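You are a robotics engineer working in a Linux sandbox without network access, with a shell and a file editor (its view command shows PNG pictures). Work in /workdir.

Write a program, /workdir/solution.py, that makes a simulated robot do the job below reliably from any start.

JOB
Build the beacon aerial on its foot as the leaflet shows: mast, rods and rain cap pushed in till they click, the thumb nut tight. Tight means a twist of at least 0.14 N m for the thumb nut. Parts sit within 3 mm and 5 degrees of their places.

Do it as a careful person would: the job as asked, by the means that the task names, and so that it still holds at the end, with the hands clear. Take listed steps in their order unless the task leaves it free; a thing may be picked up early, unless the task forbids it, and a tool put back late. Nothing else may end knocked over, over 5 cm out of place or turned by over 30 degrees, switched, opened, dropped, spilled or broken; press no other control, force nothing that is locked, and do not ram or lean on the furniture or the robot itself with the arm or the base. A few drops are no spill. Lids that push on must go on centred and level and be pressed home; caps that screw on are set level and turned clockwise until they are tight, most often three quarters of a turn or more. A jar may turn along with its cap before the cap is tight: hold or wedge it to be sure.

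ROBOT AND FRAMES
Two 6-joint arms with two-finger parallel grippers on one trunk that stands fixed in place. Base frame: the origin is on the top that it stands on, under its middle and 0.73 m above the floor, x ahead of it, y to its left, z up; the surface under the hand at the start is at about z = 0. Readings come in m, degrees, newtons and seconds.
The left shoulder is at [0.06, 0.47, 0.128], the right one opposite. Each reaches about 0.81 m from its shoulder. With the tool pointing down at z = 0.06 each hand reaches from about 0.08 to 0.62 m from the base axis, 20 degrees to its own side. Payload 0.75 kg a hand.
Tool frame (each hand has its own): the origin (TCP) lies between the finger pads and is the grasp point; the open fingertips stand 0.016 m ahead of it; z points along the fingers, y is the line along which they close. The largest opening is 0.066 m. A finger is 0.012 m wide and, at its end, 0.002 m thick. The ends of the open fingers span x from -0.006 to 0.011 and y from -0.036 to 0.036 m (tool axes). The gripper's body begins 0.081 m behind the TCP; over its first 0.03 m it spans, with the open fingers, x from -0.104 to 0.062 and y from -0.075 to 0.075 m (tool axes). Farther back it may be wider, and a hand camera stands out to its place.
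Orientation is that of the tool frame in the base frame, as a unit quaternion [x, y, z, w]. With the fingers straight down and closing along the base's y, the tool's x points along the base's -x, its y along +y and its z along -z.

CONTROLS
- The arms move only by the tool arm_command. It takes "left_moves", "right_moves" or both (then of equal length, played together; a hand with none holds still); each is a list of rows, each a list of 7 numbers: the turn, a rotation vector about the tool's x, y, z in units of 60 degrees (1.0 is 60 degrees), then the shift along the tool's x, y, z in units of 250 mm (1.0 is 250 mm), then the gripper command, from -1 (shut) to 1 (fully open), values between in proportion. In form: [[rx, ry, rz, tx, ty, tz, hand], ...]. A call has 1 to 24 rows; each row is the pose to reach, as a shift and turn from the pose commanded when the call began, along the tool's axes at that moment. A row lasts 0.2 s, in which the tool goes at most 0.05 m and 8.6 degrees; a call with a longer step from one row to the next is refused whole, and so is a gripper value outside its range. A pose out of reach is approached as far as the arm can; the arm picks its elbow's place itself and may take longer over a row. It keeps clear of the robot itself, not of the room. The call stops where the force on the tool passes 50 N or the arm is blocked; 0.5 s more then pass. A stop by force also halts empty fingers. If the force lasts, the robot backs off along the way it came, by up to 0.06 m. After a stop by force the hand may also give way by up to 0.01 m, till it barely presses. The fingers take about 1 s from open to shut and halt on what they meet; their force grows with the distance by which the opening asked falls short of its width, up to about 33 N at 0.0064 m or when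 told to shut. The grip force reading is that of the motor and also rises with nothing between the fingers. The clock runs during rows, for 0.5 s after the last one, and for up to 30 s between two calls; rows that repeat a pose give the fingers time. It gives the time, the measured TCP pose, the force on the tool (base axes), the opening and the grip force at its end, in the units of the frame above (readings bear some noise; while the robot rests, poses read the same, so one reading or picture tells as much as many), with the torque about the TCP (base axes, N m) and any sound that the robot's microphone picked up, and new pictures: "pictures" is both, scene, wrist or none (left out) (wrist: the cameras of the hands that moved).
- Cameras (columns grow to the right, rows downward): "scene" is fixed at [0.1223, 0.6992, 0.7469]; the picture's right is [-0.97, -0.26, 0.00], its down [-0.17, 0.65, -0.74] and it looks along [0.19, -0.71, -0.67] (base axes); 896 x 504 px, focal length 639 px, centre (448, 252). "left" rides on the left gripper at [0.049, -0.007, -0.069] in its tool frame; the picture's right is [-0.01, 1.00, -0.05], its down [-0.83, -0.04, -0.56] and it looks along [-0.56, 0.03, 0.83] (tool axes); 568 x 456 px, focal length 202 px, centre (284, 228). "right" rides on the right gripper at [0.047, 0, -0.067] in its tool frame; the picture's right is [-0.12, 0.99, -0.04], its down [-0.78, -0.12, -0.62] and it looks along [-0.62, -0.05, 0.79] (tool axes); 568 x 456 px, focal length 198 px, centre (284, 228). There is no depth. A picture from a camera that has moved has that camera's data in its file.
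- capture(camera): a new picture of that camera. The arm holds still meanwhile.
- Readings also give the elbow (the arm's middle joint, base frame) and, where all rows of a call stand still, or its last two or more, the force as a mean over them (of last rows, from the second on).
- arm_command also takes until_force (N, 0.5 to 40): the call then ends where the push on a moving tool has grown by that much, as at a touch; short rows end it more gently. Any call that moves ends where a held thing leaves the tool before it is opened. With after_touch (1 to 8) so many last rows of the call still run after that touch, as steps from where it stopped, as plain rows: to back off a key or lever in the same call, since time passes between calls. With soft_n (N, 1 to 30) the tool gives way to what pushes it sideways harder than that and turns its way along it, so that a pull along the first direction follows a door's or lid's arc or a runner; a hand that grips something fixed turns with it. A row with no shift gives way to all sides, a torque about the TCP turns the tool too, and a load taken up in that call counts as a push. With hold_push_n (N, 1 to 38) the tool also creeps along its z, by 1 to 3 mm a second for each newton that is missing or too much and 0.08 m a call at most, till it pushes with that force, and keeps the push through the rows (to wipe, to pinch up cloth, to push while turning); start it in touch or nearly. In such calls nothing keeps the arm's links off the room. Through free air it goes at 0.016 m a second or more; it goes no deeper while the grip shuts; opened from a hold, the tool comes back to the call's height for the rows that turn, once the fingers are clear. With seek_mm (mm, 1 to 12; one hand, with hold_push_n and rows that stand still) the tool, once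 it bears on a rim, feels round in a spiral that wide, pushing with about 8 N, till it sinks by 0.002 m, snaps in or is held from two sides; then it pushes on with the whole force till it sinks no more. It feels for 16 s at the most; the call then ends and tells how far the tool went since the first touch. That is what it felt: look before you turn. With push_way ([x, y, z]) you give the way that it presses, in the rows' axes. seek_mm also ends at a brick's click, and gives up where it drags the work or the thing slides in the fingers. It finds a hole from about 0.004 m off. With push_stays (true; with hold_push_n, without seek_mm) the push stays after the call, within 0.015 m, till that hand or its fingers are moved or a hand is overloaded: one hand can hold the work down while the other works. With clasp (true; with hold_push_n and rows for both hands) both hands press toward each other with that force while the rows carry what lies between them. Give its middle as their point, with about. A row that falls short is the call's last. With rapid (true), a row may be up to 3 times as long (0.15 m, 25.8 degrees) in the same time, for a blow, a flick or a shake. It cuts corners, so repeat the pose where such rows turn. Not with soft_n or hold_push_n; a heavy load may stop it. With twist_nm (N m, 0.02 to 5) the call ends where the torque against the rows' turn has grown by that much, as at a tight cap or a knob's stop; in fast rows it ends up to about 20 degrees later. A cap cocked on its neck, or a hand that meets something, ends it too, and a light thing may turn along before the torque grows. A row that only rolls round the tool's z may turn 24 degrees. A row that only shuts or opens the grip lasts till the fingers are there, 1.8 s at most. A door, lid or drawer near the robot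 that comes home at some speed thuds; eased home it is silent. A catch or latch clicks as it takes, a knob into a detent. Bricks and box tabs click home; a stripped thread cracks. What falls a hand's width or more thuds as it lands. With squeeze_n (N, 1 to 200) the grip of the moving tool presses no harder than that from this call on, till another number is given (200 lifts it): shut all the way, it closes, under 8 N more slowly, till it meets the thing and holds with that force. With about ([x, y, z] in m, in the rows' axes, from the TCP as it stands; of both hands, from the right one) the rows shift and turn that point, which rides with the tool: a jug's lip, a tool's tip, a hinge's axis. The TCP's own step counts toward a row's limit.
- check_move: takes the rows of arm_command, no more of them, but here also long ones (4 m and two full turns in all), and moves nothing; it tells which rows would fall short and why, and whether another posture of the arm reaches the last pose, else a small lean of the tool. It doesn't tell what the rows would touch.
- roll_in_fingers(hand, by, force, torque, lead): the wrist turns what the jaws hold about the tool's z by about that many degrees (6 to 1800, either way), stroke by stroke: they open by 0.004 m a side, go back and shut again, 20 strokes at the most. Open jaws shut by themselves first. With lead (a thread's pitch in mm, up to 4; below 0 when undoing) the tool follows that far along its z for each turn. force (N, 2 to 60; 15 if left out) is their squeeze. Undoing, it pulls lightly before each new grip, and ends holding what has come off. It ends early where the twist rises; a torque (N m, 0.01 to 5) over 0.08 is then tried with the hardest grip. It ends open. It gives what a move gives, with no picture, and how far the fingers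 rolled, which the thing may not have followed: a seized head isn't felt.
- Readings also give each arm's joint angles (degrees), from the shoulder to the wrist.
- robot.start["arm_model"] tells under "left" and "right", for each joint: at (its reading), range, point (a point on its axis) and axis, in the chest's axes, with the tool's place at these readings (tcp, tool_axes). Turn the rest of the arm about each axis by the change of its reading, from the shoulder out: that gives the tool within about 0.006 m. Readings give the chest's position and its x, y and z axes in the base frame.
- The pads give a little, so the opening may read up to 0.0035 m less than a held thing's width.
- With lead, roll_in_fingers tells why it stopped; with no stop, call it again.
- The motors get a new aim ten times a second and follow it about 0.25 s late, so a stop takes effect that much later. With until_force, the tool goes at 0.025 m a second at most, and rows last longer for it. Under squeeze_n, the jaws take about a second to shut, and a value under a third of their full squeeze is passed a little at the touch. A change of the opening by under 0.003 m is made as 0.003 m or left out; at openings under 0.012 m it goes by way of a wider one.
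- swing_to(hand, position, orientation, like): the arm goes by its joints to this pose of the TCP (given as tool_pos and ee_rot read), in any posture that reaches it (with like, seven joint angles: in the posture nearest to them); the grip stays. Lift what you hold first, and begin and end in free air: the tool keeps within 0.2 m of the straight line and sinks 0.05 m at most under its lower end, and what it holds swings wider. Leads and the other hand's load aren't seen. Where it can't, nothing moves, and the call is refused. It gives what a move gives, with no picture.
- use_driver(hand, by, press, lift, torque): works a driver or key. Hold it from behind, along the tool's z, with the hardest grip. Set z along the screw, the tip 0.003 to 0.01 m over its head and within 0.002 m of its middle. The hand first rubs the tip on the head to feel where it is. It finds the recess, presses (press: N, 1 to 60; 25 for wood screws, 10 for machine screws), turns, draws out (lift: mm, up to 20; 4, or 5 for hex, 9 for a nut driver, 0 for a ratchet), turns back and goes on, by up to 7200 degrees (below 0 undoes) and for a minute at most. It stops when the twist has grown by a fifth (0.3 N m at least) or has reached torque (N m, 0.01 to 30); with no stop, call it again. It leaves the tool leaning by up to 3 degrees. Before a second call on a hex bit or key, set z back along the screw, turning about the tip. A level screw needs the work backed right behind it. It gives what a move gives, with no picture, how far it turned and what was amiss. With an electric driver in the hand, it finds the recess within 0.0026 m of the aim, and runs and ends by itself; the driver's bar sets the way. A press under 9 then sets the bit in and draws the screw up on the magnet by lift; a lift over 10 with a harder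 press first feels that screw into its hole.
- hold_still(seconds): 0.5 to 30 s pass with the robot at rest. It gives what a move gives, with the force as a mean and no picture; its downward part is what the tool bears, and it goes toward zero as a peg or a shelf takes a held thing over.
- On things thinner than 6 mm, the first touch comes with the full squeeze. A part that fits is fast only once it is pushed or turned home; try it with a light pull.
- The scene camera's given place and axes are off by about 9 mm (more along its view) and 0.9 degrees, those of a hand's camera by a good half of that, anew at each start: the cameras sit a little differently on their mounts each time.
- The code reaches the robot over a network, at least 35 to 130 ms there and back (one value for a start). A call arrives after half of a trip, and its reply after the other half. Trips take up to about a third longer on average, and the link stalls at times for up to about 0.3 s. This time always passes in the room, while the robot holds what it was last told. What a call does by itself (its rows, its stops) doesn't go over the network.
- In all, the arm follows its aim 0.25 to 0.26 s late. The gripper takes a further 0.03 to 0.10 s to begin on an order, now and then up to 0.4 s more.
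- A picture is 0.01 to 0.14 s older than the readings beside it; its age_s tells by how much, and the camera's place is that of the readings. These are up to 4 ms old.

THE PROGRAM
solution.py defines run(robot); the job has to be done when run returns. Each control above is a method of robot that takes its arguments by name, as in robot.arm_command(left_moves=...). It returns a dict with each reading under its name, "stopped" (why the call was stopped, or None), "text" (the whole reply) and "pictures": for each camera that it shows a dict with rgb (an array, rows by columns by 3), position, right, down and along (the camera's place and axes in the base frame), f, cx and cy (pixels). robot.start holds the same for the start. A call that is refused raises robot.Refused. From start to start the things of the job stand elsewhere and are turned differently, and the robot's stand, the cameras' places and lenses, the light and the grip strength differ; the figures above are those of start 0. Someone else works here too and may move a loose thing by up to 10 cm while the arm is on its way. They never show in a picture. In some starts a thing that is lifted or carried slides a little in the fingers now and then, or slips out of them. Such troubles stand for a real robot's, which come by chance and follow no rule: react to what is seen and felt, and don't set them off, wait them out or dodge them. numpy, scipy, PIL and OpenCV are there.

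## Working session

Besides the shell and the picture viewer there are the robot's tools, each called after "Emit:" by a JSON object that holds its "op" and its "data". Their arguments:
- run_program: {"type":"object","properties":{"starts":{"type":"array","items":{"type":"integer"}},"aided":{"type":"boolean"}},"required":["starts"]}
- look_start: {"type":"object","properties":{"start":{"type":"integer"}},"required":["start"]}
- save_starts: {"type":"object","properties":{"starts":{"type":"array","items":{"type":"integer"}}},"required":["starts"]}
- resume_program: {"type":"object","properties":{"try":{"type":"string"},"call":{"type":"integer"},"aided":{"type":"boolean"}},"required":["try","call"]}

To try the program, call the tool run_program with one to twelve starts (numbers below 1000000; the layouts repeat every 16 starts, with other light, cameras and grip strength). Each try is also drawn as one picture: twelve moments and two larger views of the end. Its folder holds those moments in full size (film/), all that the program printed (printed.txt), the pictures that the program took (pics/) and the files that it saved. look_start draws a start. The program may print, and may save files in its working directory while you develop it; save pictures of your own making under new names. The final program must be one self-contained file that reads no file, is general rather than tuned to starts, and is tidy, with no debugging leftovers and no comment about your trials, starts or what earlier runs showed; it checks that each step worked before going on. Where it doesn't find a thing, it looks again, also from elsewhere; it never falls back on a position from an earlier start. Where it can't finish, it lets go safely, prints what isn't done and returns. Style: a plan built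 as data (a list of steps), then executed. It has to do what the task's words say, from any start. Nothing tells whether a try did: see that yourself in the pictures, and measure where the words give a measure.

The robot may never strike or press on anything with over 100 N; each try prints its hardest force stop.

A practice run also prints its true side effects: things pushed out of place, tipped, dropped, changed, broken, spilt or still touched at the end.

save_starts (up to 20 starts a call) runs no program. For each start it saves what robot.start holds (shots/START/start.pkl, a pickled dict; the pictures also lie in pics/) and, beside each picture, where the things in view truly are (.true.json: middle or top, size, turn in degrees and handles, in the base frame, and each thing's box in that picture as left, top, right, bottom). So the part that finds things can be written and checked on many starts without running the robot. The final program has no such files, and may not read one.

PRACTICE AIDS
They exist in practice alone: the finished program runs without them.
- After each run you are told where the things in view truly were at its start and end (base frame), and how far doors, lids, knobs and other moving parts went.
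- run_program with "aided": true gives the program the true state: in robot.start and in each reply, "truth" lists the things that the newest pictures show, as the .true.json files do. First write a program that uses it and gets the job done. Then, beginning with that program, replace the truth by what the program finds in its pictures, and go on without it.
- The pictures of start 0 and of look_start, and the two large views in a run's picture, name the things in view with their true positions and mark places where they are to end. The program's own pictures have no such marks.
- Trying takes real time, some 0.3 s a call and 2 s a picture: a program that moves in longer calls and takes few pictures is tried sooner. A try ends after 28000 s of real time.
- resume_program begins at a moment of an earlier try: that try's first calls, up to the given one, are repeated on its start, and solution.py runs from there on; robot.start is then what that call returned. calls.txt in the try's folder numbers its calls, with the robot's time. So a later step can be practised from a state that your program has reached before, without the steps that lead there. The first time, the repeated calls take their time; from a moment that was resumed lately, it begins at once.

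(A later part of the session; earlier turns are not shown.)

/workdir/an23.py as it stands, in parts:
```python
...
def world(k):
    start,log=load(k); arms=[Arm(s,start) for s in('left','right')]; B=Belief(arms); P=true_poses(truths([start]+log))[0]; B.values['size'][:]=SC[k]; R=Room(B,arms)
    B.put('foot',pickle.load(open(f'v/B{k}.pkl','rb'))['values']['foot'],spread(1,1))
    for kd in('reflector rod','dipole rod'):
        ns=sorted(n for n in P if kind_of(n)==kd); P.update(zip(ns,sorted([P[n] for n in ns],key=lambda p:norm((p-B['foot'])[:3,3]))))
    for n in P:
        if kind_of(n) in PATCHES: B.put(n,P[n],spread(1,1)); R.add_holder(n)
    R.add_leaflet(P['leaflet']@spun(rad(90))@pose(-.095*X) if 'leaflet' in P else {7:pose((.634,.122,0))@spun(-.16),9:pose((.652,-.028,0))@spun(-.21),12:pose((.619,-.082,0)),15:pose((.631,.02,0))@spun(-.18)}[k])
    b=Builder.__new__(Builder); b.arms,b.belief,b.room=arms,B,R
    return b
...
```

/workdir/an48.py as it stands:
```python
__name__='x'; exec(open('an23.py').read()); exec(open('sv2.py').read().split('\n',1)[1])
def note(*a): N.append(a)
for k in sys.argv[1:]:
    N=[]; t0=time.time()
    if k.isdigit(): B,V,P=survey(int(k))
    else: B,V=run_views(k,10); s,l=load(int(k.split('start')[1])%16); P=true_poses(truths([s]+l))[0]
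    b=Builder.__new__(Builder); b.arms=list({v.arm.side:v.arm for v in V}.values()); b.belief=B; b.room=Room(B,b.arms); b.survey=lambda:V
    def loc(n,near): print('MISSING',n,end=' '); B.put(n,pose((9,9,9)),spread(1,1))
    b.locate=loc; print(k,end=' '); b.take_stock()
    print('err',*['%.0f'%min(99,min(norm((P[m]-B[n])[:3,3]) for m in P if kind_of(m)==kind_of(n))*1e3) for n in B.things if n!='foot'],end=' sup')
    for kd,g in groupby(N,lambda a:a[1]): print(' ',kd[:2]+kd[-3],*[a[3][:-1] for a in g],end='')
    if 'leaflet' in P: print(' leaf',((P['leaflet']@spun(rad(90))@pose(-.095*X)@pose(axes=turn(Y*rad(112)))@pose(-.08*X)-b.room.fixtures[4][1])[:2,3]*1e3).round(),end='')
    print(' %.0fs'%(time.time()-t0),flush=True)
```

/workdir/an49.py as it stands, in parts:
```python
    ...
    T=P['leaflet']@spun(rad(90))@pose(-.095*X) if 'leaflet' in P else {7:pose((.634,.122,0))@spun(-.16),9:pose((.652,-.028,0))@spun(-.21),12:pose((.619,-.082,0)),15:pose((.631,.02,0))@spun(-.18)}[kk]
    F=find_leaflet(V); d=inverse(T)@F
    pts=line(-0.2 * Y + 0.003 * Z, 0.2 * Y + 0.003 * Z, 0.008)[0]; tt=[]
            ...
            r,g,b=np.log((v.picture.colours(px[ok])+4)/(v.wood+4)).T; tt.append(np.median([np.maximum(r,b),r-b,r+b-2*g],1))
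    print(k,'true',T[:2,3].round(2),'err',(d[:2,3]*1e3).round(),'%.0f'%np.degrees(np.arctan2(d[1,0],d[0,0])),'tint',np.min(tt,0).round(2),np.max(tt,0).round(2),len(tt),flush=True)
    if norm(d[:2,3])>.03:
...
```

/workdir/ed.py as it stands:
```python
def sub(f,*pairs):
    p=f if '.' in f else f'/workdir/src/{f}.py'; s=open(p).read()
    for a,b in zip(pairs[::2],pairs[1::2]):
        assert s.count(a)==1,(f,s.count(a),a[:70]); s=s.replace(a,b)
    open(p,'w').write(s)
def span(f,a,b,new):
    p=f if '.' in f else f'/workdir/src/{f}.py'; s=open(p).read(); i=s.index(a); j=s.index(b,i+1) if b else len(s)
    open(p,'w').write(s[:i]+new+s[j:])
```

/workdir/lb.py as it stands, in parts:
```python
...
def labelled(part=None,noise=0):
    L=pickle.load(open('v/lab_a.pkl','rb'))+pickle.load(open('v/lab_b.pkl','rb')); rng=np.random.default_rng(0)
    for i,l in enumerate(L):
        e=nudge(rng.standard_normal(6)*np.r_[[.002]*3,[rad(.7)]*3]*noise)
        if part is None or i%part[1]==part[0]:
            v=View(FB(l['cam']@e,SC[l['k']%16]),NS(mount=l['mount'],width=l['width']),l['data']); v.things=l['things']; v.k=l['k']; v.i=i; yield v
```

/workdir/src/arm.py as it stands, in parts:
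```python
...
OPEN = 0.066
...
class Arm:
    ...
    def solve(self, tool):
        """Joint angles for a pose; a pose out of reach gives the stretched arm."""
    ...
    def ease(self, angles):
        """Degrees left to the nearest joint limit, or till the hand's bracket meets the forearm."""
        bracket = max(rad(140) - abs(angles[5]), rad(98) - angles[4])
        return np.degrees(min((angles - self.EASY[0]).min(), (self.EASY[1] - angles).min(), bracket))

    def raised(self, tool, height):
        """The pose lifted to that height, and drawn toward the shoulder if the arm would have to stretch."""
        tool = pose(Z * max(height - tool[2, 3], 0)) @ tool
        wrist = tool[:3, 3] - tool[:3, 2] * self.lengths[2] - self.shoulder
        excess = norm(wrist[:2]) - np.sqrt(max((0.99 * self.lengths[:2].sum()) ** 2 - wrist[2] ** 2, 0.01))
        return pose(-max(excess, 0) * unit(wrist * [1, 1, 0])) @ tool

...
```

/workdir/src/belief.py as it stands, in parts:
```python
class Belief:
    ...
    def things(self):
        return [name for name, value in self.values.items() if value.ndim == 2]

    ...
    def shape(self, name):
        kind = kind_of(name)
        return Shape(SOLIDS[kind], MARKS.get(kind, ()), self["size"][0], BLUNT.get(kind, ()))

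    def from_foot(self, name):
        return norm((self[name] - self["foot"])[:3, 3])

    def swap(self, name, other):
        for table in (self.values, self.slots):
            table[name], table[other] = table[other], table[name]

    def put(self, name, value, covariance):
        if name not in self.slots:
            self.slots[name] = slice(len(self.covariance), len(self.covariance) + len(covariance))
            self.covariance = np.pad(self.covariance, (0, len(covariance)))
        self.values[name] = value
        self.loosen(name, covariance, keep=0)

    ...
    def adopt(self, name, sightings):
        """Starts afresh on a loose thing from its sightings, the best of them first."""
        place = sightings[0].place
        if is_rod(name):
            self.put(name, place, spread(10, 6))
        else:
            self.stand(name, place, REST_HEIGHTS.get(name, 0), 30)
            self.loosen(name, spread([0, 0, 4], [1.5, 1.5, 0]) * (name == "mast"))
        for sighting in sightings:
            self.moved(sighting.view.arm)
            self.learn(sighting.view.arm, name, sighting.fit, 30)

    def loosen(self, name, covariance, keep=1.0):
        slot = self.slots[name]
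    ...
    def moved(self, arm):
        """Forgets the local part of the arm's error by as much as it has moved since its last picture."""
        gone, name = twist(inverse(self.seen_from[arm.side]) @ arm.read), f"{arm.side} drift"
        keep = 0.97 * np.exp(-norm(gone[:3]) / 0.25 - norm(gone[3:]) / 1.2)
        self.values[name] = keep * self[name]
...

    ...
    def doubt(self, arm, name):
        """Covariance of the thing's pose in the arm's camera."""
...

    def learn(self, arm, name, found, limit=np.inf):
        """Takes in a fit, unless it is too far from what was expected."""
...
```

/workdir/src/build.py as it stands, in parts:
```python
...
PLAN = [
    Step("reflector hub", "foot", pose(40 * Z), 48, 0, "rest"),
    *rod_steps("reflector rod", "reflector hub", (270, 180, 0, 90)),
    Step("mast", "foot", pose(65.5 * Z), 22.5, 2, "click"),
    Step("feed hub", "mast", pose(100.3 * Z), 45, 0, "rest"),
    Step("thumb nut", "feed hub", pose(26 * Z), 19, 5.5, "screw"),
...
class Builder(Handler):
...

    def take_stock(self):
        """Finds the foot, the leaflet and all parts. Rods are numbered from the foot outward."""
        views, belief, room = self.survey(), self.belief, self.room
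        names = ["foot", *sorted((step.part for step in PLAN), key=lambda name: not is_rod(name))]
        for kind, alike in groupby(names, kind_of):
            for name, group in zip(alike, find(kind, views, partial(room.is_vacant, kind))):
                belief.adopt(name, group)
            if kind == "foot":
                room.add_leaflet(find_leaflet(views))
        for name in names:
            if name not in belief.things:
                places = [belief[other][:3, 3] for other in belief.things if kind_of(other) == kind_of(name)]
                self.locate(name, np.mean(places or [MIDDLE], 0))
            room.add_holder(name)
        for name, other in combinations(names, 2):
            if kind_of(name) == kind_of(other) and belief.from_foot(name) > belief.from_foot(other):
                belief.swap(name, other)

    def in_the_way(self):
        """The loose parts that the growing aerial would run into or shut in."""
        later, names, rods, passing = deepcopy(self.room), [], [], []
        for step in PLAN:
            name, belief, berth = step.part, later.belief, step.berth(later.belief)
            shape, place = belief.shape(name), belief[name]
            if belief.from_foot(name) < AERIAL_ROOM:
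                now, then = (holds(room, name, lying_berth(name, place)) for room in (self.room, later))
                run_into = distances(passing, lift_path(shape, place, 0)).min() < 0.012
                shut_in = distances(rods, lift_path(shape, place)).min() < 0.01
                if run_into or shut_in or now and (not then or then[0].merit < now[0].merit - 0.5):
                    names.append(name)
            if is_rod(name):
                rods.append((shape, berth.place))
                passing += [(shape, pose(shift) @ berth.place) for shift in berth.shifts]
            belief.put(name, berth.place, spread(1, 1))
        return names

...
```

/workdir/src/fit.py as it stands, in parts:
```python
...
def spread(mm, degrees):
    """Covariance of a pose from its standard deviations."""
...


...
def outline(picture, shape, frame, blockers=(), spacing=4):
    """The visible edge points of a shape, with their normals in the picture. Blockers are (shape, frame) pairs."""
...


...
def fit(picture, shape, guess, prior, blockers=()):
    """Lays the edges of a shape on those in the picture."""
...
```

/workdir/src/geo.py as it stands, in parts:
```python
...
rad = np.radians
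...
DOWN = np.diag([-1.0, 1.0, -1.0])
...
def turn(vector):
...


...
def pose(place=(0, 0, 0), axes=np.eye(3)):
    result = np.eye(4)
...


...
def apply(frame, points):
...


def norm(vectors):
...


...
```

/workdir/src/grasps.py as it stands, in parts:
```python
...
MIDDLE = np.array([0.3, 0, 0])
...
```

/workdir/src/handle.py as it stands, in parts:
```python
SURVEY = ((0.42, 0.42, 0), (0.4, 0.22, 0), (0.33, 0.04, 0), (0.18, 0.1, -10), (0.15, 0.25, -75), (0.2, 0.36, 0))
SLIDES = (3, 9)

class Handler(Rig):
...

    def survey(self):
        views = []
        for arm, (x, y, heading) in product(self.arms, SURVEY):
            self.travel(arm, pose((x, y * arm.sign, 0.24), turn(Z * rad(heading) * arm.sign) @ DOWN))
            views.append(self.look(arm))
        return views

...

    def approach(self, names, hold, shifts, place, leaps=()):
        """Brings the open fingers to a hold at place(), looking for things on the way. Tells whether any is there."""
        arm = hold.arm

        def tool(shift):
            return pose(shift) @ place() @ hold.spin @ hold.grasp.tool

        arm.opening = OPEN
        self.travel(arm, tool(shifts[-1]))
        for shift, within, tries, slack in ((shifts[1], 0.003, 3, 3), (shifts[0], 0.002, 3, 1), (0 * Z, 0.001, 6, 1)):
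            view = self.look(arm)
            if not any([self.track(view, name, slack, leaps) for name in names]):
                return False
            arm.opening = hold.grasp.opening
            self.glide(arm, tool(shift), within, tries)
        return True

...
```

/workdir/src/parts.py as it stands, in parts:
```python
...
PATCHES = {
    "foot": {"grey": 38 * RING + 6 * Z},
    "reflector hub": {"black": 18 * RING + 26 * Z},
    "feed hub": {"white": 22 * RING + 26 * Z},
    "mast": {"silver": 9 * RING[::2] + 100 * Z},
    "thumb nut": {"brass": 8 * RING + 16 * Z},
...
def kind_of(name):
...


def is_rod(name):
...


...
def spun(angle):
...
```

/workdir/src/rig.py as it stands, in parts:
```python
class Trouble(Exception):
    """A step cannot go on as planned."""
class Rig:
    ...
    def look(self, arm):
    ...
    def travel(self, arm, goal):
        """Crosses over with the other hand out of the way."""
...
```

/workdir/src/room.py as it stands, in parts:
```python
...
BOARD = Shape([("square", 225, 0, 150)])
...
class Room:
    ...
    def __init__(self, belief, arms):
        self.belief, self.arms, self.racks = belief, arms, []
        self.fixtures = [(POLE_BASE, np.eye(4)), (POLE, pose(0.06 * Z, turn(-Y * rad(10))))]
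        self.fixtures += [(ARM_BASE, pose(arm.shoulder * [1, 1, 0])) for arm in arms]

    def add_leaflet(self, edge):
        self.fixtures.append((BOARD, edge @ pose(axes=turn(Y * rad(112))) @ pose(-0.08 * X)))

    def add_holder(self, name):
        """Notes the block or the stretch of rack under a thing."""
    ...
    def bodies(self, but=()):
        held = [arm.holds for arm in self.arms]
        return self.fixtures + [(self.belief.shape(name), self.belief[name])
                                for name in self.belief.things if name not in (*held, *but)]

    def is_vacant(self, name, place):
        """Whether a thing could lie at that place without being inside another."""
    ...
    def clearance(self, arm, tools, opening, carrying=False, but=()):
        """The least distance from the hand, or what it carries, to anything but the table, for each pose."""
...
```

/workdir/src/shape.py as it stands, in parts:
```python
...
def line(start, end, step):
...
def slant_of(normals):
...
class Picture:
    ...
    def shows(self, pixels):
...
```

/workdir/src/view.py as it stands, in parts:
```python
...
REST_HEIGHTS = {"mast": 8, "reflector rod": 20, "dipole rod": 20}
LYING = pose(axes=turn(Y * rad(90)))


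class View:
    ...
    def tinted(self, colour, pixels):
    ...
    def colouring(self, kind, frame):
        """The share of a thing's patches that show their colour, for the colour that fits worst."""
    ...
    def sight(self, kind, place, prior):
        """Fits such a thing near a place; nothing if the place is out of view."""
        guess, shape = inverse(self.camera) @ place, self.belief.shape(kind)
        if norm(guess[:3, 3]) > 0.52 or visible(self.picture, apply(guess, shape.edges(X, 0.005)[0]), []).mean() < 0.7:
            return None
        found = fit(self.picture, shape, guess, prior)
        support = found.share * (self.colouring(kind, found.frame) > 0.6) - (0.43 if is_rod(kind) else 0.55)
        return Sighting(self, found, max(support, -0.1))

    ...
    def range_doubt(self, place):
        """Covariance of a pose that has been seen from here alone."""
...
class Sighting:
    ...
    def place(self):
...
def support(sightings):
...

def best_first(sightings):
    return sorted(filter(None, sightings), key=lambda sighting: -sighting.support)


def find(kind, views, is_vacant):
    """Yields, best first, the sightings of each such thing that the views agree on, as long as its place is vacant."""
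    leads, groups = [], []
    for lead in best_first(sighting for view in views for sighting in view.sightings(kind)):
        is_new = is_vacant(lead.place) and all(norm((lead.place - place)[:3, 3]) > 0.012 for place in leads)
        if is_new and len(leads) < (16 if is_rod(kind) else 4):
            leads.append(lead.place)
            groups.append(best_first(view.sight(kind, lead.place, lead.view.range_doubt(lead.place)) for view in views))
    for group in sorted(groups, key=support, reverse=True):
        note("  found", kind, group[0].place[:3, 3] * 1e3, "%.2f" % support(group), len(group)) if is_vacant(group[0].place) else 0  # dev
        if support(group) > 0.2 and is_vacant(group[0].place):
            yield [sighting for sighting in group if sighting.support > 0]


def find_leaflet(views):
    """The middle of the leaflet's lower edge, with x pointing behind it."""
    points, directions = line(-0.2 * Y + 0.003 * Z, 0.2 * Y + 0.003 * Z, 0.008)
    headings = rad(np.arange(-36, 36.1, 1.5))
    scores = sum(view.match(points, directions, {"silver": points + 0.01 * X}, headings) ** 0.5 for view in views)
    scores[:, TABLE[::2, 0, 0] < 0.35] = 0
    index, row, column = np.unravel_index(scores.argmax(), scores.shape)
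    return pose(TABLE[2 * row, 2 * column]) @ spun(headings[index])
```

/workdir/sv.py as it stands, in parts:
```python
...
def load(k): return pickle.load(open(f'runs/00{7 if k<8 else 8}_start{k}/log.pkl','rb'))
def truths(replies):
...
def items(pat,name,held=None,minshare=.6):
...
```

View /workdir/v/a.png

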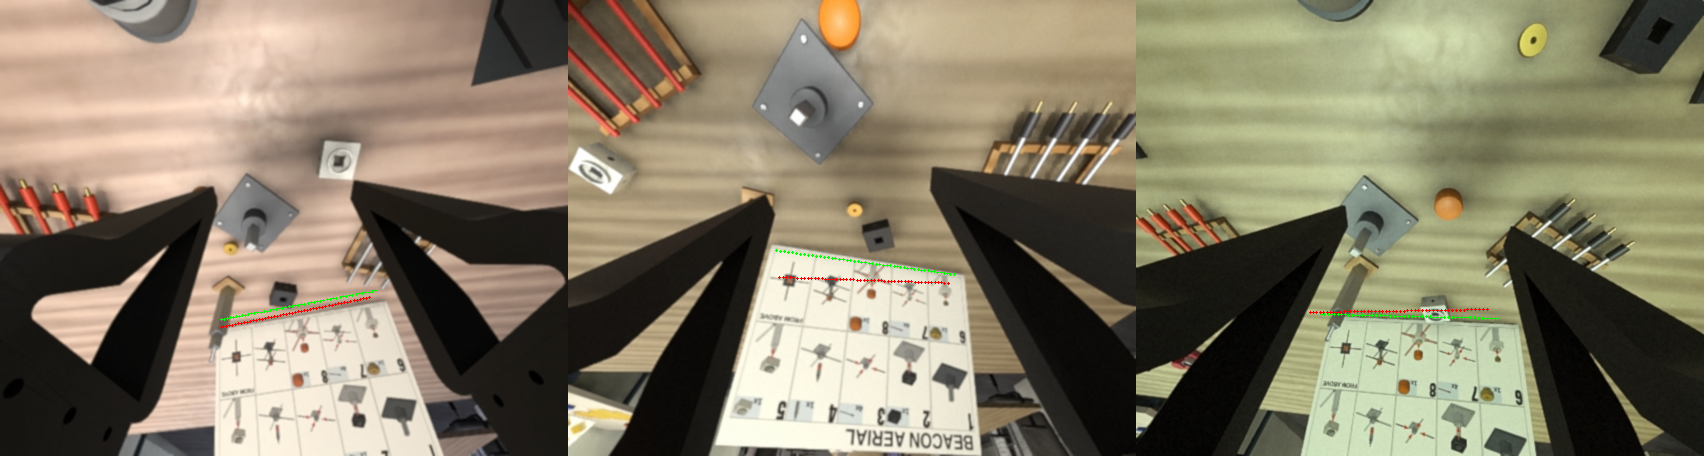

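View /workdir/start0/pics/000_scene.png

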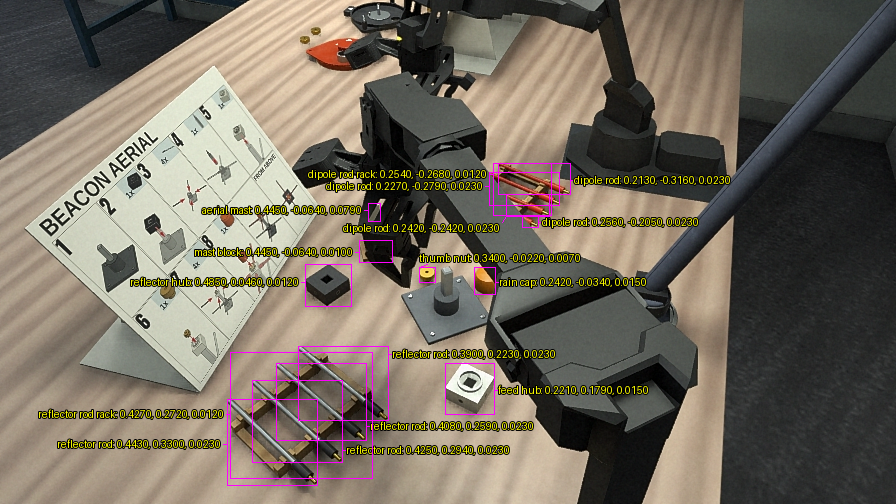

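```bash
cd /workdir && python3 - <<'EOF'
from ed import *
s=open('src/view.py').read()
i=s.index('def find_leaflet')
s=s[:i]+'''def find_leaflet(views):
    """The middle of the leaflet's lower edge, with x pointing behind it."""
    points, directions = map(np.vstack, zip(*(line(LEAFLET[side - 1], LEAFLET[side], 0.025) for side in range(4))))
    spots = product(np.arange(0.42, 0.75, 0.012), np.arange(-0.3, 0.3, 0.015), rad(np.arange(-30, 31, 3)))
    places = [pose((x, y, 0)) @ spun(heading) for x, y, heading in spots]
    outlines = np.float32([apply(place, [points, points + 0.01 * directions]) for place in places])
    scores = 0
    for view in views:
        pixels, onward = np.moveaxis(view.pixels(outlines), 1, 0)
        nearness = view.picture.nearness(pixels, slant_of((onward - pixels)[..., ::-1] * [1, -1]), 3)
        scores += np.where(view.picture.shows(pixels), nearness, 0.25).sum(1)
    return places[scores.argmax()]
'''
s=s.replace('''LYING = pose(axes=turn(Y * rad(90)))
''','''LYING = pose(axes=turn(Y * rad(90)))
LEAFLET = np.array([(0, -0.21, 0), (0, 0.21, 0), (0.107, 0.21, 0.265), (0.107, -0.21, 0.265)])
''')
open('src/view.py','w').write(s)
sub('an49.py',"    F=find_leaflet(V)","    B.adopt('foot',next(find('foot',V,lambda p:True))); t0=time.time(); print([t['size'] for t in truths([load(kk)[0]]+load(kk)[1]) if t['name']=='leaflet'],end='')\n    F=find_leaflet(V); print('%.1fs'%(time.time()-t0),end=' ')",
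"'tint',np.min(tt,0).round(2),np.max(tt,0).round(2),len(tt),","")
EOF
rm -f v/a.png; python3 an49.py $(seq 0 15) runs/025_start5 runs/025_start10 runs/025_start1 runs/025_start3
```

```text
Traceback (most recent call last):
  File "/workdir/an49.py", line 7, in <module>
    B.adopt('foot',next(find('foot',V,lambda p:True))); t0=time.time(); print([t['size'] for t in truths([load(kk)[0]]+load(kk)[1]) if t['name']=='leaflet'],end='')
                   ~~~~^^^^^^^^^^^^^^^^^^^^^^^^^^^^^^
  File "<string>", line 765, in find
NameError: name 'note' is not defined. Did you mean: 'None'?
```

```bash
cd /workdir && sed -i '1a def note(*a): pass' an49.py; rm -f v/a.png; python3 an49.py $(seq 0 15) runs/025_start5 runs/025_start10 runs/025_start1 runs/025_start3
```

```text
[[0.42, 0.193, 0.265]]2.6s 0 true [0.58 0.07] err [9. 6.] -3
[[0.42, 0.193, 0.265]]2.6s 1 true [ 0.61 -0.04] err [ 5. -6.] -3
[[0.42, 0.193, 0.265]]2.6s 2 true [0.56 0.03] err [16.  5.] 2
[[0.42, 0.193, 0.265]]2.6s 3 true [0.55 0.09] err [11. -0.] 1
[[0.42, 0.193, 0.265]]2.5s 4 true [0.58 0.15] err [11.  1.] -3
[[0.42, 0.193, 0.265]]2.4s 5 true [ 0.55 -0.03] err [ 14. -12.] 2
[[0.42, 0.193, 0.265]]2.4s 6 true [ 0.5  -0.07] err [5. 7.] 5
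[]2.5s 7 true [0.63 0.12] err [14.  0.] -6
[[0.42, 0.193, 0.265]]2.5s 8 true [ 0.52 -0.14] err [  9. -13.] 2
[]2.5s 9 true [ 0.65 -0.03] err [ 8. -0.] 0
[[0.42, 0.193, 0.265]]2.5s 10 true [ 0.58 -0.11] err [ 9. -6.] 0
[[0.42, 0.193, 0.265]]2.5s 11 true [0.58 0.03] err [21.  1.] 2
[]2.6s 12 true [ 0.62 -0.08] err [  5. -23.] 0
[[0.42, 0.193, 0.265]]2.5s 13 true [ 0.59 -0.  ] err [9. 3.] -4
[[0.42, 0.193, 0.265]]2.6s 14 true [ 0.56 -0.06] err [2. 2.] 1
[]2.6s 15 true [0.63 0.02] err [ 20. -17.] 4
[[0.42, 0.193, 0.265]]2.1s runs/025_start5 true [ 0.55 -0.03] err [2. 4.] -1
[[0.42, 0.193, 0.265]]2.1s runs/025_start10 true [ 0.58 -0.11] err [ 9. -6.] 0
[[0.42, 0.193, 0.265]]2.1s runs/025_start1 true [ 0.61 -0.04] err [ 5. -6.] 0
[[0.42, 0.193, 0.265]]2.2s runs/025_start3 true [0.55 0.09] err [11. -0.] 1
```

```bash
cd /workdir && cat lb.py; cat an47.py; ls v/lab_* | wc -l
```

```text
exec(open('sv.py').read())
import time
from types import SimpleNamespace as NS
class FB(Belief):
    def __init__(s,cam,size): s.values={'size':np.array([size])}; s.cam=cam
    def camera(s,arm): return s.cam
def labelled(part=None,noise=0):
    L=pickle.load(open('v/lab_a.pkl','rb'))+pickle.load(open('v/lab_b.pkl','rb')); rng=np.random.default_rng(0)
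    for i,l in enumerate(L):
        e=nudge(rng.standard_normal(6)*np.r_[[.002]*3,[rad(.7)]*3]*noise)
        if part is None or i%part[1]==part[0]:
            v=View(FB(l['cam']@e,SC[l['k']%16]),NS(mount=l['mount'],width=l['width']),l['data']); v.things=l['things']; v.k=l['k']; v.i=i; yield v
exec(open('sv.py').read())
R={}
for f in sorted(glob.glob('runs/02[45]_start[0134]/v0*.pkl')):
    r=pickle.load(open(f,'rb')); p=Picture(r['data']); Fingers(r['width']).cover(p,inverse(r['mount']))
    for n,ft in r['fits'].items():
        if ft['share']<.45: continue
        k=kind_of(n); sh=Shape(SOLIDS[k],MARKS.get(k,()),ft['size'],BLUNT.get(k,())); bl=[]
        for so,fr in ft['blockers']: s=Shape([]); s.solids=so; bl.append((s,fr))
        o=fit(p,sh,ft['guess'],spread(1.5,1.5),bl); st='held' if r['holds']==n else 'loose' if (r['camera']@o.frame)[2,3]<.03 and k!='foot' else 'mounted'
        R.setdefault((k,st),[]).append((o.share,o.count,norm((o.frame-ft['frame'])[:3,3])*1e3))
for k,v in sorted(R.items()): v=np.array(v); print(k,len(v),np.percentile(v[:,0],[0,5,25,50]),v[:,1].min(),np.percentile(v[:,2],[50,95]))
2
```

```bash
cd /workdir && cat > an50.py <<'EOF'
# true-thing shares and colour gates per kind, by range, on the labelled set
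exec(open('lb.py').read())
R={}; G={}
for v in labelled(noise=1):
    for n,T in (v.things.items() if isinstance(v.things,dict) else v.things):
        k=kind_of(n)
        if k not in PATCHES or (sys.argv[1:] and k not in sys.argv[1:]): continue
        s=v.sight(k,T,v.range_doubt(T))
        if not s: continue
        cols=[v.tinted(c,v.picture.pixels(apply(s.fit.frame,sp*v.belief.mm))).mean() for c,sp in PATCHES[k].items()]
        r=norm(s.fit.frame[:3,3]); R.setdefault((k,int(r>.25)+int(r>.38)),[]).append([s.fit.share,s.support,*[c>.6 for c in cols]])
        if s.support<0 and r<.38:
            sh=v.belief.shape(k); px=v.picture.pixels(outline(v.picture,sh,s.fit.frame)[0]); c=(px.min(0)+px.max(0))/2; h=max(np.ptp(px,axis=0).max()*.65,20); z=80/h
            im=cv2.warpAffine(v.picture.rgb,np.array([[z,0,80-z*c[0]],[0,z,80-z*c[1]]]),(160,160)).astype(np.uint8)
            for p in (px-c)*z+80: im[int(p[1]),int(p[0])]=(0,255,0)
            cv2.putText(im,'%.2f '%s.fit.share+' '.join('%.1f'%c for c in cols),(2,12),0,.4,(255,0,255),1); G.setdefault(k,[]).append(im)
for k,v in sorted(R.items()): v=np.array(v); print(k,len(v),'share',np.percentile(v[:,0],[10,25,50]).round(2),'sup %.2f'%v[:,1].mean(),'gates',v[:,2:].mean(0).round(2))
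rows=[np.hstack([g[i] for i in np.linspace(0,len(g)-1,10).astype(int)]) for g in G.values()]
from PIL import Image; Image.fromarray(np.vstack(rows)).save('v/a.png')
EOF
rm -f v/a.png; time python3 an50.py
```

```text
Traceback (most recent call last):
  File "/workdir/an50.py", line 8, in <module>
    s=v.sight(k,T,v.range_doubt(T))
                  ~~~~~~~~~~~~~^^^
  File "<string>", line 731, in range_doubt
  File "<string>", line 33, in inverse
KeyError: (slice(None, 3, None), slice(None, 3, None))

real	0m0.763s
user	0m0.431s
sys	0m0.250s
```

```bash
cd /workdir && head -12 an46.py | cut -c1-330
```

```text
exec(open('lb.py').read())
from multiprocessing import Pool
KINDS=sys.argv[1].split(',') if len(sys.argv)>1 else list(PATCHES)
def work(part):
    cv2.setNumThreads(1); out=[]
    for v in labelled((part,2),1):
        for k in KINDS:
            t0=time.time(); ss=list(v.sightings(k)); out.append((k,'t',time.time()-t0,0)); used=set(); key=np.outer([0,.08] if is_rod(k) else [.1,.05] if k=='mast' else [.02,.02],Z)
            def crop(fr,s=None):
                c=v.picture.pixels(apply(fr,key.mean(0))); im=draw(v.picture,[(v.picture.pixels(outline(v.picture,v.belief.shape(k),fr)[0]),(0,0,255))] if s else [],1.7)
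                im=cv2.getRectSubPix(im,(140,140),tuple(c*1.7)); cv2.putText(im,'%d/%d %s'%(v.k,v.i,'%.2f'%s if s else 'miss'),(2,12),0,.4,(0,255,255)); return im
            for n,t in v.things.items():
```

```bash
cd /workdir && sed -n 13,22p an46.py | cut -c1-300
```

```text
                if kind_of(n)!=k: continue
                e=[norm(v.picture.pixels(apply(s.fit.frame,key))-v.picture.pixels(apply(t['frame'],key))).max()*t['frame'][2,3]/v.picture.focal for s in ss]
                hit=[s.fit.share for s,x in zip(ss,e) if x<(.007 if is_rod(k) else .015)]; used|={i for i,x in enumerate(e) if x<.022}
                if t['vis']>.85 and norm(t['frame'][:3,3])<.45: out.append((k,'true',max(hit,default=0),None if hit else crop(t['frame'])))
            out+=[(k,'false',s.fit.share,crop(s.fit.frame,s.fit.share)) for i,s in enumerate(ss) if i not in used]
    return out
R=sum(Pool(2).map(work,[0,1]),[]); rows=[]
for k in KINDS:
    g=lambda w:[r for r in R if r[0]==k and r[1]==w]; tr=np.array([r[2] for r in g('true')]); fa=np.array([r[2] for r in g('false')]+[0])
    print('%-14s n %3d recall>.5/.6/.7 %.2f %.2f %.2f  false>.5/.6/.7/.8 %3d %3d %3d %3d  %.2fs'%(k,len(tr),*[(tr>x).mean() for x in(.5,.6,.7)],*[(fa>x).sum() for x in(.5,.6,.7,.8)],np.mean([r[2] for r in g('t')])))
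```

```bash
cd /workdir && sed -i "s/        s=v.sight(k,T,v.range_doubt(T))/        if T['vis']<.8: continue\n        T=v.camera@nudge(np.random.randn(6)*np.r_[[.001]*3,[.005]*3])@T['frame']; s=v.sight(k,T,v.range_doubt(T))/" an50.py; rm -f v/a.png; time python3 an50.py
```

```text
('dipole rod', 1) 203 share [0.56 0.62 0.7 ] sup 0.24 gates [1.   0.92]
('dipole rod', 2) 65 share [0.54 0.64 0.71] sup 0.25 gates [0.98 0.95]
('feed hub', 1) 57 share [0.67 0.7  0.78] sup 0.21 gates [1.]
('feed hub', 2) 67 share [0.69 0.73 0.77] sup 0.21 gates [1.]
('foot', 1) 116 share [0.76 0.82 0.85] sup 0.30 gates [1.]
('foot', 2) 79 share [0.81 0.86 0.89] sup 0.33 gates [1.]
('mast', 1) 53 share [0.72 0.77 0.82] sup 0.26 gates [0.98]
('mast', 2) 55 share [0.71 0.76 0.82] sup 0.25 gates [0.96]
('rain cap', 1) 75 share [0.89 0.96 0.98] sup 0.40 gates [0.99]
('rain cap', 2) 71 share [0.93 0.95 0.98] sup 0.42 gates [1.]
('reflector hub', 1) 43 share [0.88 0.91 0.93] sup 0.38 gates [1.]
('reflector hub', 2) 66 share [0.88 0.91 0.92] sup 0.38 gates [1.]
('reflector rod', 1) 345 share [0.5  0.54 0.59] sup 0.14 gates [0.97 0.9  0.97]
('reflector rod', 2) 127 share [0.46 0.54 0.62] sup 0.15 gates [0.92 0.95 0.91]
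('thumb nut', 1) 76 share [0.7  0.78 0.84] sup 0.23 gates [0.88]
('thumb nut', 2) 69 share [0.62 0.71 0.77] sup 0.20 gates [0.93]
real	0m22.093s
user	0m22.018s
sys	0m0.327s
```

View /workdir/v/a.png

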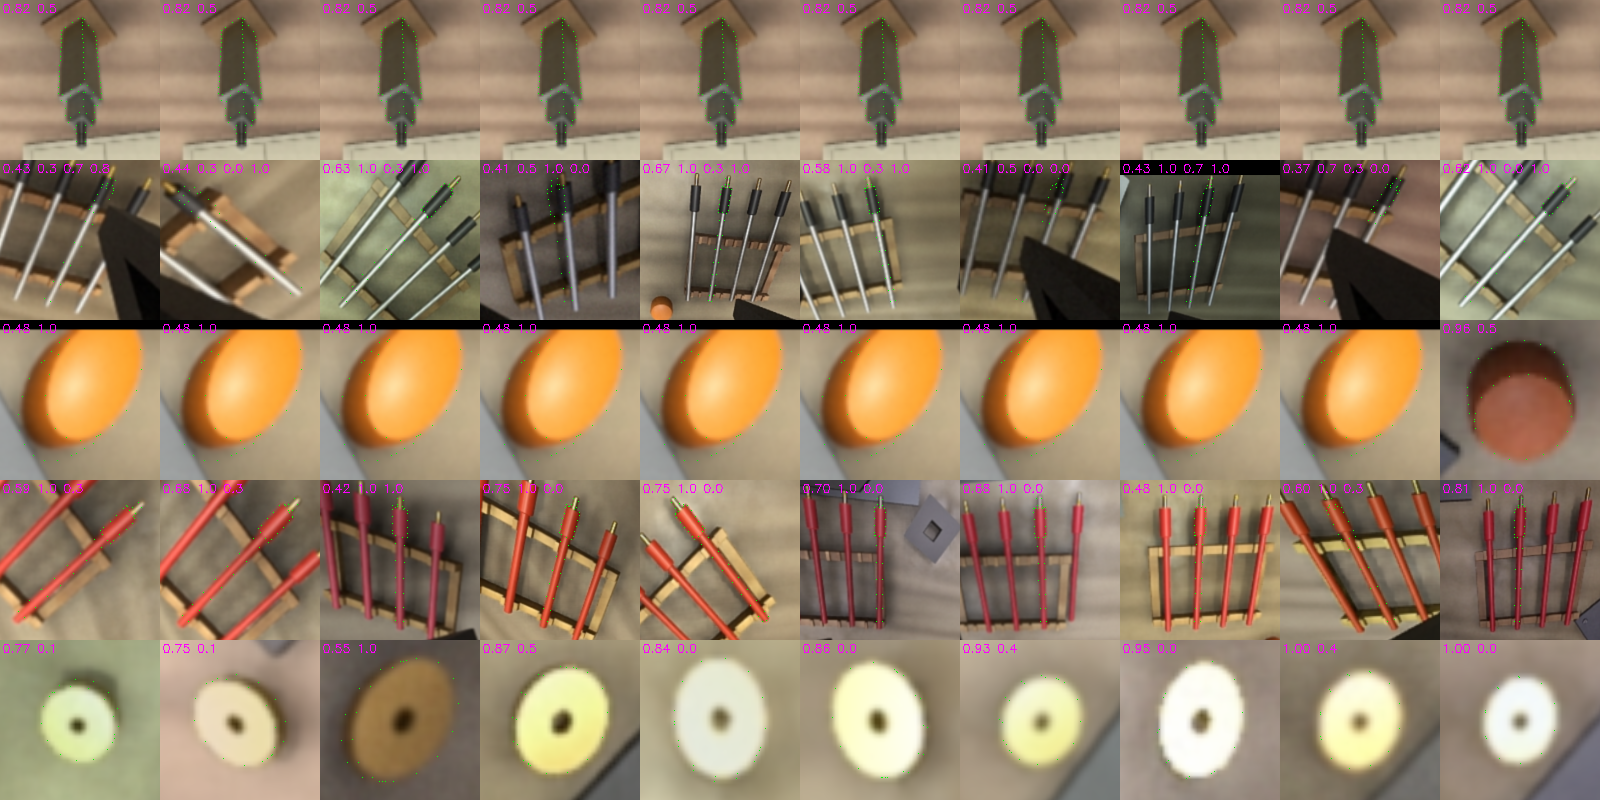

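```bash
cd /workdir && python3 - <<'EOF'
from ed import *
sub('view','''        support = found.share * (self.colouring(kind, found.frame) > 0.6) - (0.43 if is_rod(kind) else 0.55)
''','''        support = found.share + 0.25 * self.colouring(kind, found.frame) - (0.68 if is_rod(kind) else 0.8)
''','''    """Yields, best first, the sightings of each such thing that the views agree on, as long as its place is vacant."""
''','''    """Yields, best first, the sightings of each such thing that the views may show, as long as its place is vacant."""
''','''        if support(group) > 0.2 and is_vacant(group[0].place):
            yield [sighting for sighting in group if sighting.support > 0]
''','''        if is_vacant(group[0].place):
            yield group
''','''def best_first(sightings):''','''def is_sure(sightings):
    return support(sightings) > 0.3


def best_first(sightings):''')
sub('belief','''        for sighting in sightings:
            self.moved(sighting.view.arm)
            self.learn(sighting.view.arm, name, sighting.fit, 30)
''','''        for sighting in sightings:
            if sighting.support > 0:
                self.moved(sighting.view.arm)
                self.learn(sighting.view.arm, name, sighting.fit, 30)
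''')
span('handle','    def survey(self):','    def approach(','''    def views_from(self, spots, lowest):
        """Looks down from over each (arm, x, y, heading), from as low as there is room."""
        views = []
        for arm, x, y, heading in spots:
            tools = [arm.raised(pose((x, y, 0), turn(Z * rad(heading)) @ DOWN), z) for z in np.arange(lowest, 0.3, 0.025)]
            free = (self.room.clearance(arm, tools, OPEN)[0] > 0.02) & [arm.ease(arm.solve(tool)) > 0 for tool in tools]
            if free.any():
                arm.opening = OPEN
                self.travel(arm, tools[free.argmax()])
                views.append(self.look(arm))
        return views

    def survey(self):
        return self.views_from([(arm, x, y * arm.sign, heading * arm.sign)
                                for arm, (x, y, heading) in product(self.arms, SURVEY)], 0.24)

    def leads(self, name, near):
        """Places where a thing may be: that one, then those that a survey suggests."""
        yield near
        for group in islice(find(kind_of(name), self.survey(), partial(self.room.is_vacant, name)), 4):
            yield group[0].place[:3, 3]

    def locate(self, name, near):
        """Looks from close by for a thing that has not been seen well, or is not where it was thought to be."""
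        lowest = 0.14 if "mast" in self.belief.things and name != "mast" else 0.2
        for x, y, _ in self.leads(name, near):
            spots = [(self.arms[int(y < 0)], max(x, 0.15) + ahead, y + aside, 0) for ahead, aside in CLOSE_UPS]
            group = next(find(kind_of(name), self.views_from(spots, lowest), partial(self.room.is_vacant, name)), [])
            if is_sure(group):
                note("LOCATED", name, group[0].place[:3, 3] * 1e3, support(group), "was", near * 1e3)  # dev
                return self.belief.adopt(name, group)
        raise Trouble(f"the {name} is nowhere to be seen")

''')
sub('handle','SLIDES = (3, 9)','CLOSE_UPS = ((-0.02, 0.06), (0.05, 0), (-0.02, -0.06))\nSLIDES = (3, 9)')
span('build','    def take_stock(self):','    def in_the_way(','''    def find_all(self, names, views):
        """Finds things in the views, and looks closer for those that they leave in doubt."""
        for kind, alike in groupby(names, kind_of):
            groups = find(kind, views, partial(self.room.is_vacant, kind))
            for name in alike:
                group = next(groups, [])
                if is_sure(group):
                    self.belief.adopt(name, group)
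                else:
                    self.locate(name, group[0].place[:3, 3] if group else MIDDLE)
                self.room.add_holder(name)

    def take_stock(self):
        """Finds the foot, the leaflet and all parts. Rods are numbered from the foot outward."""
        views, belief = self.survey(), self.belief
        names = sorted((step.part for step in PLAN), key=lambda name: (name != "mast", not is_rod(name)))
        self.room.place_leaflet(find_leaflet(views))
        self.find_all(["foot", *names], views)
        self.room.place_leaflet(find_leaflet(views))
        for name, other in combinations(names, 2):
            if kind_of(name) == kind_of(other) and belief.from_foot(name) > belief.from_foot(other):
                belief.swap(name, other)

''')
sub('room','''    def add_leaflet(self, edge):
        self.fixtures.append((BOARD, edge @ pose(axes=turn(Y * rad(112))) @ pose(-0.08 * X)))
''','''    def place_leaflet(self, edge):
        self.leaflet = [(BOARD, edge @ pose(axes=turn(Y * rad(112))) @ pose(-0.08 * X - 0.008 * Z))]
''','self.belief, self.arms, self.racks = belief, arms, []','self.belief, self.arms, self.racks, self.leaflet = belief, arms, [], []',
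'''        return self.fixtures + [(self.belief.shape(name), self.belief[name])
                                for name in self.belief.things if name not in (*held, *but)]
''','''        things = [(self.belief.shape(name), self.belief[name]) for name in self.belief.things if name not in (*held, *but)]
        return self.fixtures + self.leaflet + things
''')
sub('an23.py','R.add_leaflet','R.place_leaflet','pose(-.095*X)','pose(-.087*X)')
sub('an48.py','b.room.fixtures[4][1]','b.room.leaflet[0][1]',"def loc(n,near): print('MISSING',n,end=' '); B.put(n,pose((9,9,9)),spread(1,1))",
"""def loc(n,near):
        m=min((m for m in P if kind_of(m)==kind_of(n) and b.room.is_vacant(n,P[m])),key=lambda m:norm(P[m][:3,3]-near)); print('CLOSE',n,'%.0f'%(norm(P[m][:3,3]-near)*1e3),end=' '); B.put(n,P[m],spread(1,1))""")
EOF
grep -n "def span" -A8 ed.py; (python3 an48.py 0 1 2 3 4 5 6 7 runs/025_start5 > /tmp/a.txt 2>&1 & python3 an48.py 8 9 10 11 12 13 14 15 runs/025_start10 > /tmp/b.txt 2>&1; wait); cat /tmp/a.txt /tmp/b.txt
```

```text
6:def span(f,a,b,new):
7-    p=f if '.' in f else f'/workdir/src/{f}.py'; s=open(p).read(); i=s.index(a); j=s.index(b,i+1) if b else len(s)
8-    open(p,'w').write(s[:i]+new+s[j:])
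0 err 1 1 2 2 2 2 2 2 3 1 1 1 1 sup  foo 1.8  maa 0.6  rer 1.2 1.0 0.9 0.9  dir 1.6 1.5 1.3 1.1  reh 1.7  feh 0.4  thn 2.1  rac 2.8 leaf [-2. -6.] 31s
1 CLOSE reflector rod 4 7 CLOSE dipole rod 3 6 CLOSE dipole rod 4 6 err 6 8 7 7 0 0 0 6 6 6 8 6 6 sup  foo 0.9  maa 0.6  rer 0.7 0.3 0.3 0.1  dir 0.8 0.6 0.2 0.1  reh 1.5  feh 0.7  thn 0.4  rac 2.6 leaf [5. 5.] 29s
2 CLOSE reflector rod 3 15 CLOSE reflector rod 4 33 err 8 8 0 0 2 10 10 10 9 6 6 6 6 sup  foo 1.8  maa 1.0  rer 0.3 0.3 0.2 0.2  dir 1.5 1.4 1.0 0.8  reh 0.6  feh 1.1  thn 0.5  rac 2.5 leaf [-9. -5.] 31s
3 err 6 6 6 5 5 6 6 9 5 4 4 5 5 sup  foo 2.4  maa 1.2  rer 1.1 1.0 0.9 0.9  dir 1.1 0.8 0.8 0.4  reh 1.1  feh 1.2  thn 1.1  rac 2.0 leaf [-4.  0.] 30s
4 err 1 1 2 1 1 1 2 2 2 0 1 1 1 sup  foo 2.3  maa 1.3  rer 1.2 1.0 0.9 0.8  dir 1.5 1.5 1.4 1.4  reh 2.1  feh 0.9  thn 2.1  rac 2.9 leaf [-3.  1.] 29s
5 CLOSE reflector rod 2 6 CLOSE reflector rod 3 2 CLOSE reflector rod 4 395 err 3 3 0 0 0 4 5 5 5 2 6 1 3 sup  foo 1.5  maa 1.3  rer 0.4 0.1 0.0  dir 1.1 0.9 0.9 0.4  reh 1.4  feh 0.4  thn 1.5  rac 3.4 leaf [ 5. -3.] 29s
6 CLOSE reflector rod 3 83 CLOSE reflector rod 4 41 CLOSE dipole rod 4 11 err 4 0 0 6 23 6 6 6 0 2 5 4 6 sup  foo 1.1  maa 1.2  rer 1.2 0.4 0.2 0.2  dir 0.7 0.6 0.5 0.1  reh 2.1  feh 1.3  thn 0.7  rac 2.1 leaf [0. 8.] 29s
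7 CLOSE reflector rod 2 31 CLOSE reflector rod 3 35 CLOSE reflector rod 4 8 err 4 0 7 0 0 4 4 4 3 6 3 4 4 sup  foo 1.6  maa 0.5  rer 0.3 0.2 0.1 0.1  dir 0.8 0.6 0.5 0.5  reh 0.6  feh 0.9  thn 1.9  rac 2.9 30s
runs/025_start5 CLOSE reflector rod 1 5 CLOSE reflector rod 2 8 CLOSE reflector rod 3 3 CLOSE reflector rod 4 6 err 4 0 0 0 0 5 5 5 5 2 5 3 4 sup  foo 1.2  maa 1.3  rer 0.2 0.2 0.2 0.1  dir 1.1 0.9 0.7 0.7  reh 1.1  feh 0.4  thn 1.0  rac 2.9 leaf [ 5. -3.] 24s
8 CLOSE dipole rod 2 5 CLOSE dipole rod 3 2 CLOSE dipole rod 4 5 err 3 4 24 3 5 3 0 0 0 0 3 2 4 sup  foo 2.1  maa 1.0  rer 1.8 1.5 1.3 0.9  dir 0.4 0.2 0.2 0.1  reh 1.0  feh 1.1  thn 0.3  rac 3.8 leaf [-2. -1.] 30s
9 CLOSE mast 4 err 0 1 2 1 2 3 4 5 6 3 2 2 3 sup  foo 1.1  maa 0.1  rer 1.1 1.0 0.9 0.4  dir 0.7 0.6 0.6 0.4  reh 1.4  feh 1.1  thn 1.8  rac 2.2 29s
10 err 3 4 3 4 4 3 3 2 3 2 4 4 3 sup  foo 2.1  maa 1.3  rer 1.3 1.0 0.7 0.6  dir 1.8 1.7 1.1 0.6  reh 0.7  feh 0.9  thn 0.8  rac 3.3 leaf [11.  6.] 29s
11 err 3 4 5 4 4 5 4 4 3 5 5 4 4 sup  foo 1.5  maa 0.9  rer 0.9 0.5 0.4 0.3  dir 1.0 0.8 0.6 0.6  reh 1.9  feh 2.4  thn 1.7  rac 1.6 leaf [-13.  -4.] 31s
12 CLOSE reflector rod 4 10 err 6 2 2 0 1 5 6 6 5 4 2 4 6 sup  foo 1.6  maa 0.7  rer 0.9 0.5 0.4 0.2  dir 1.1 0.9 0.7 0.6  reh 2.3  feh 1.8  thn 2.2  rac 2.1 29s
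13 CLOSE dipole rod 4 9 err 3 1 2 1 2 4 5 6 0 4 2 2 5 sup  foo 2.8  maa 1.2  rer 1.0 1.0 0.7 0.5  dir 0.6 0.4 0.4 0.1  reh 2.2  feh 1.9  thn 0.5  rac 2.5 leaf [-1. -1.] 29s
14 CLOSE reflector rod 3 4 CLOSE reflector rod 4 12 err 3 0 9 7 0 4 3 3 4 5 4 5 5 sup  foo 2.6  maa 1.0  rer 0.4 0.3 0.2 0.1  dir 1.7 1.6 1.2 1.0  reh 3.1  feh 0.9  thn 1.5  rac 3.4 leaf [-6. -2.] 28s
15 CLOSE reflector rod 4 33 err 12 0 25 23 23 9 7 7 6 20 42 35 11 sup  foo 0.7  maa 0.7  rer 0.7 0.5 0.3 0.2  dir 1.2 1.1 0.9 0.8  reh 1.6  feh 0.6  thn 1.3  rac 0.6 30s
runs/025_start10 err 5 3 4 5 4 3 4 3 4 3 4 4 3 sup  foo 0.8  maa 0.7  rer 1.0 0.6 0.5 0.5  dir 1.1 1.1 1.0 0.7  reh 0.3  feh 0.7  thn 0.7  rac 2.5 leaf [11.  6.] 24s
```

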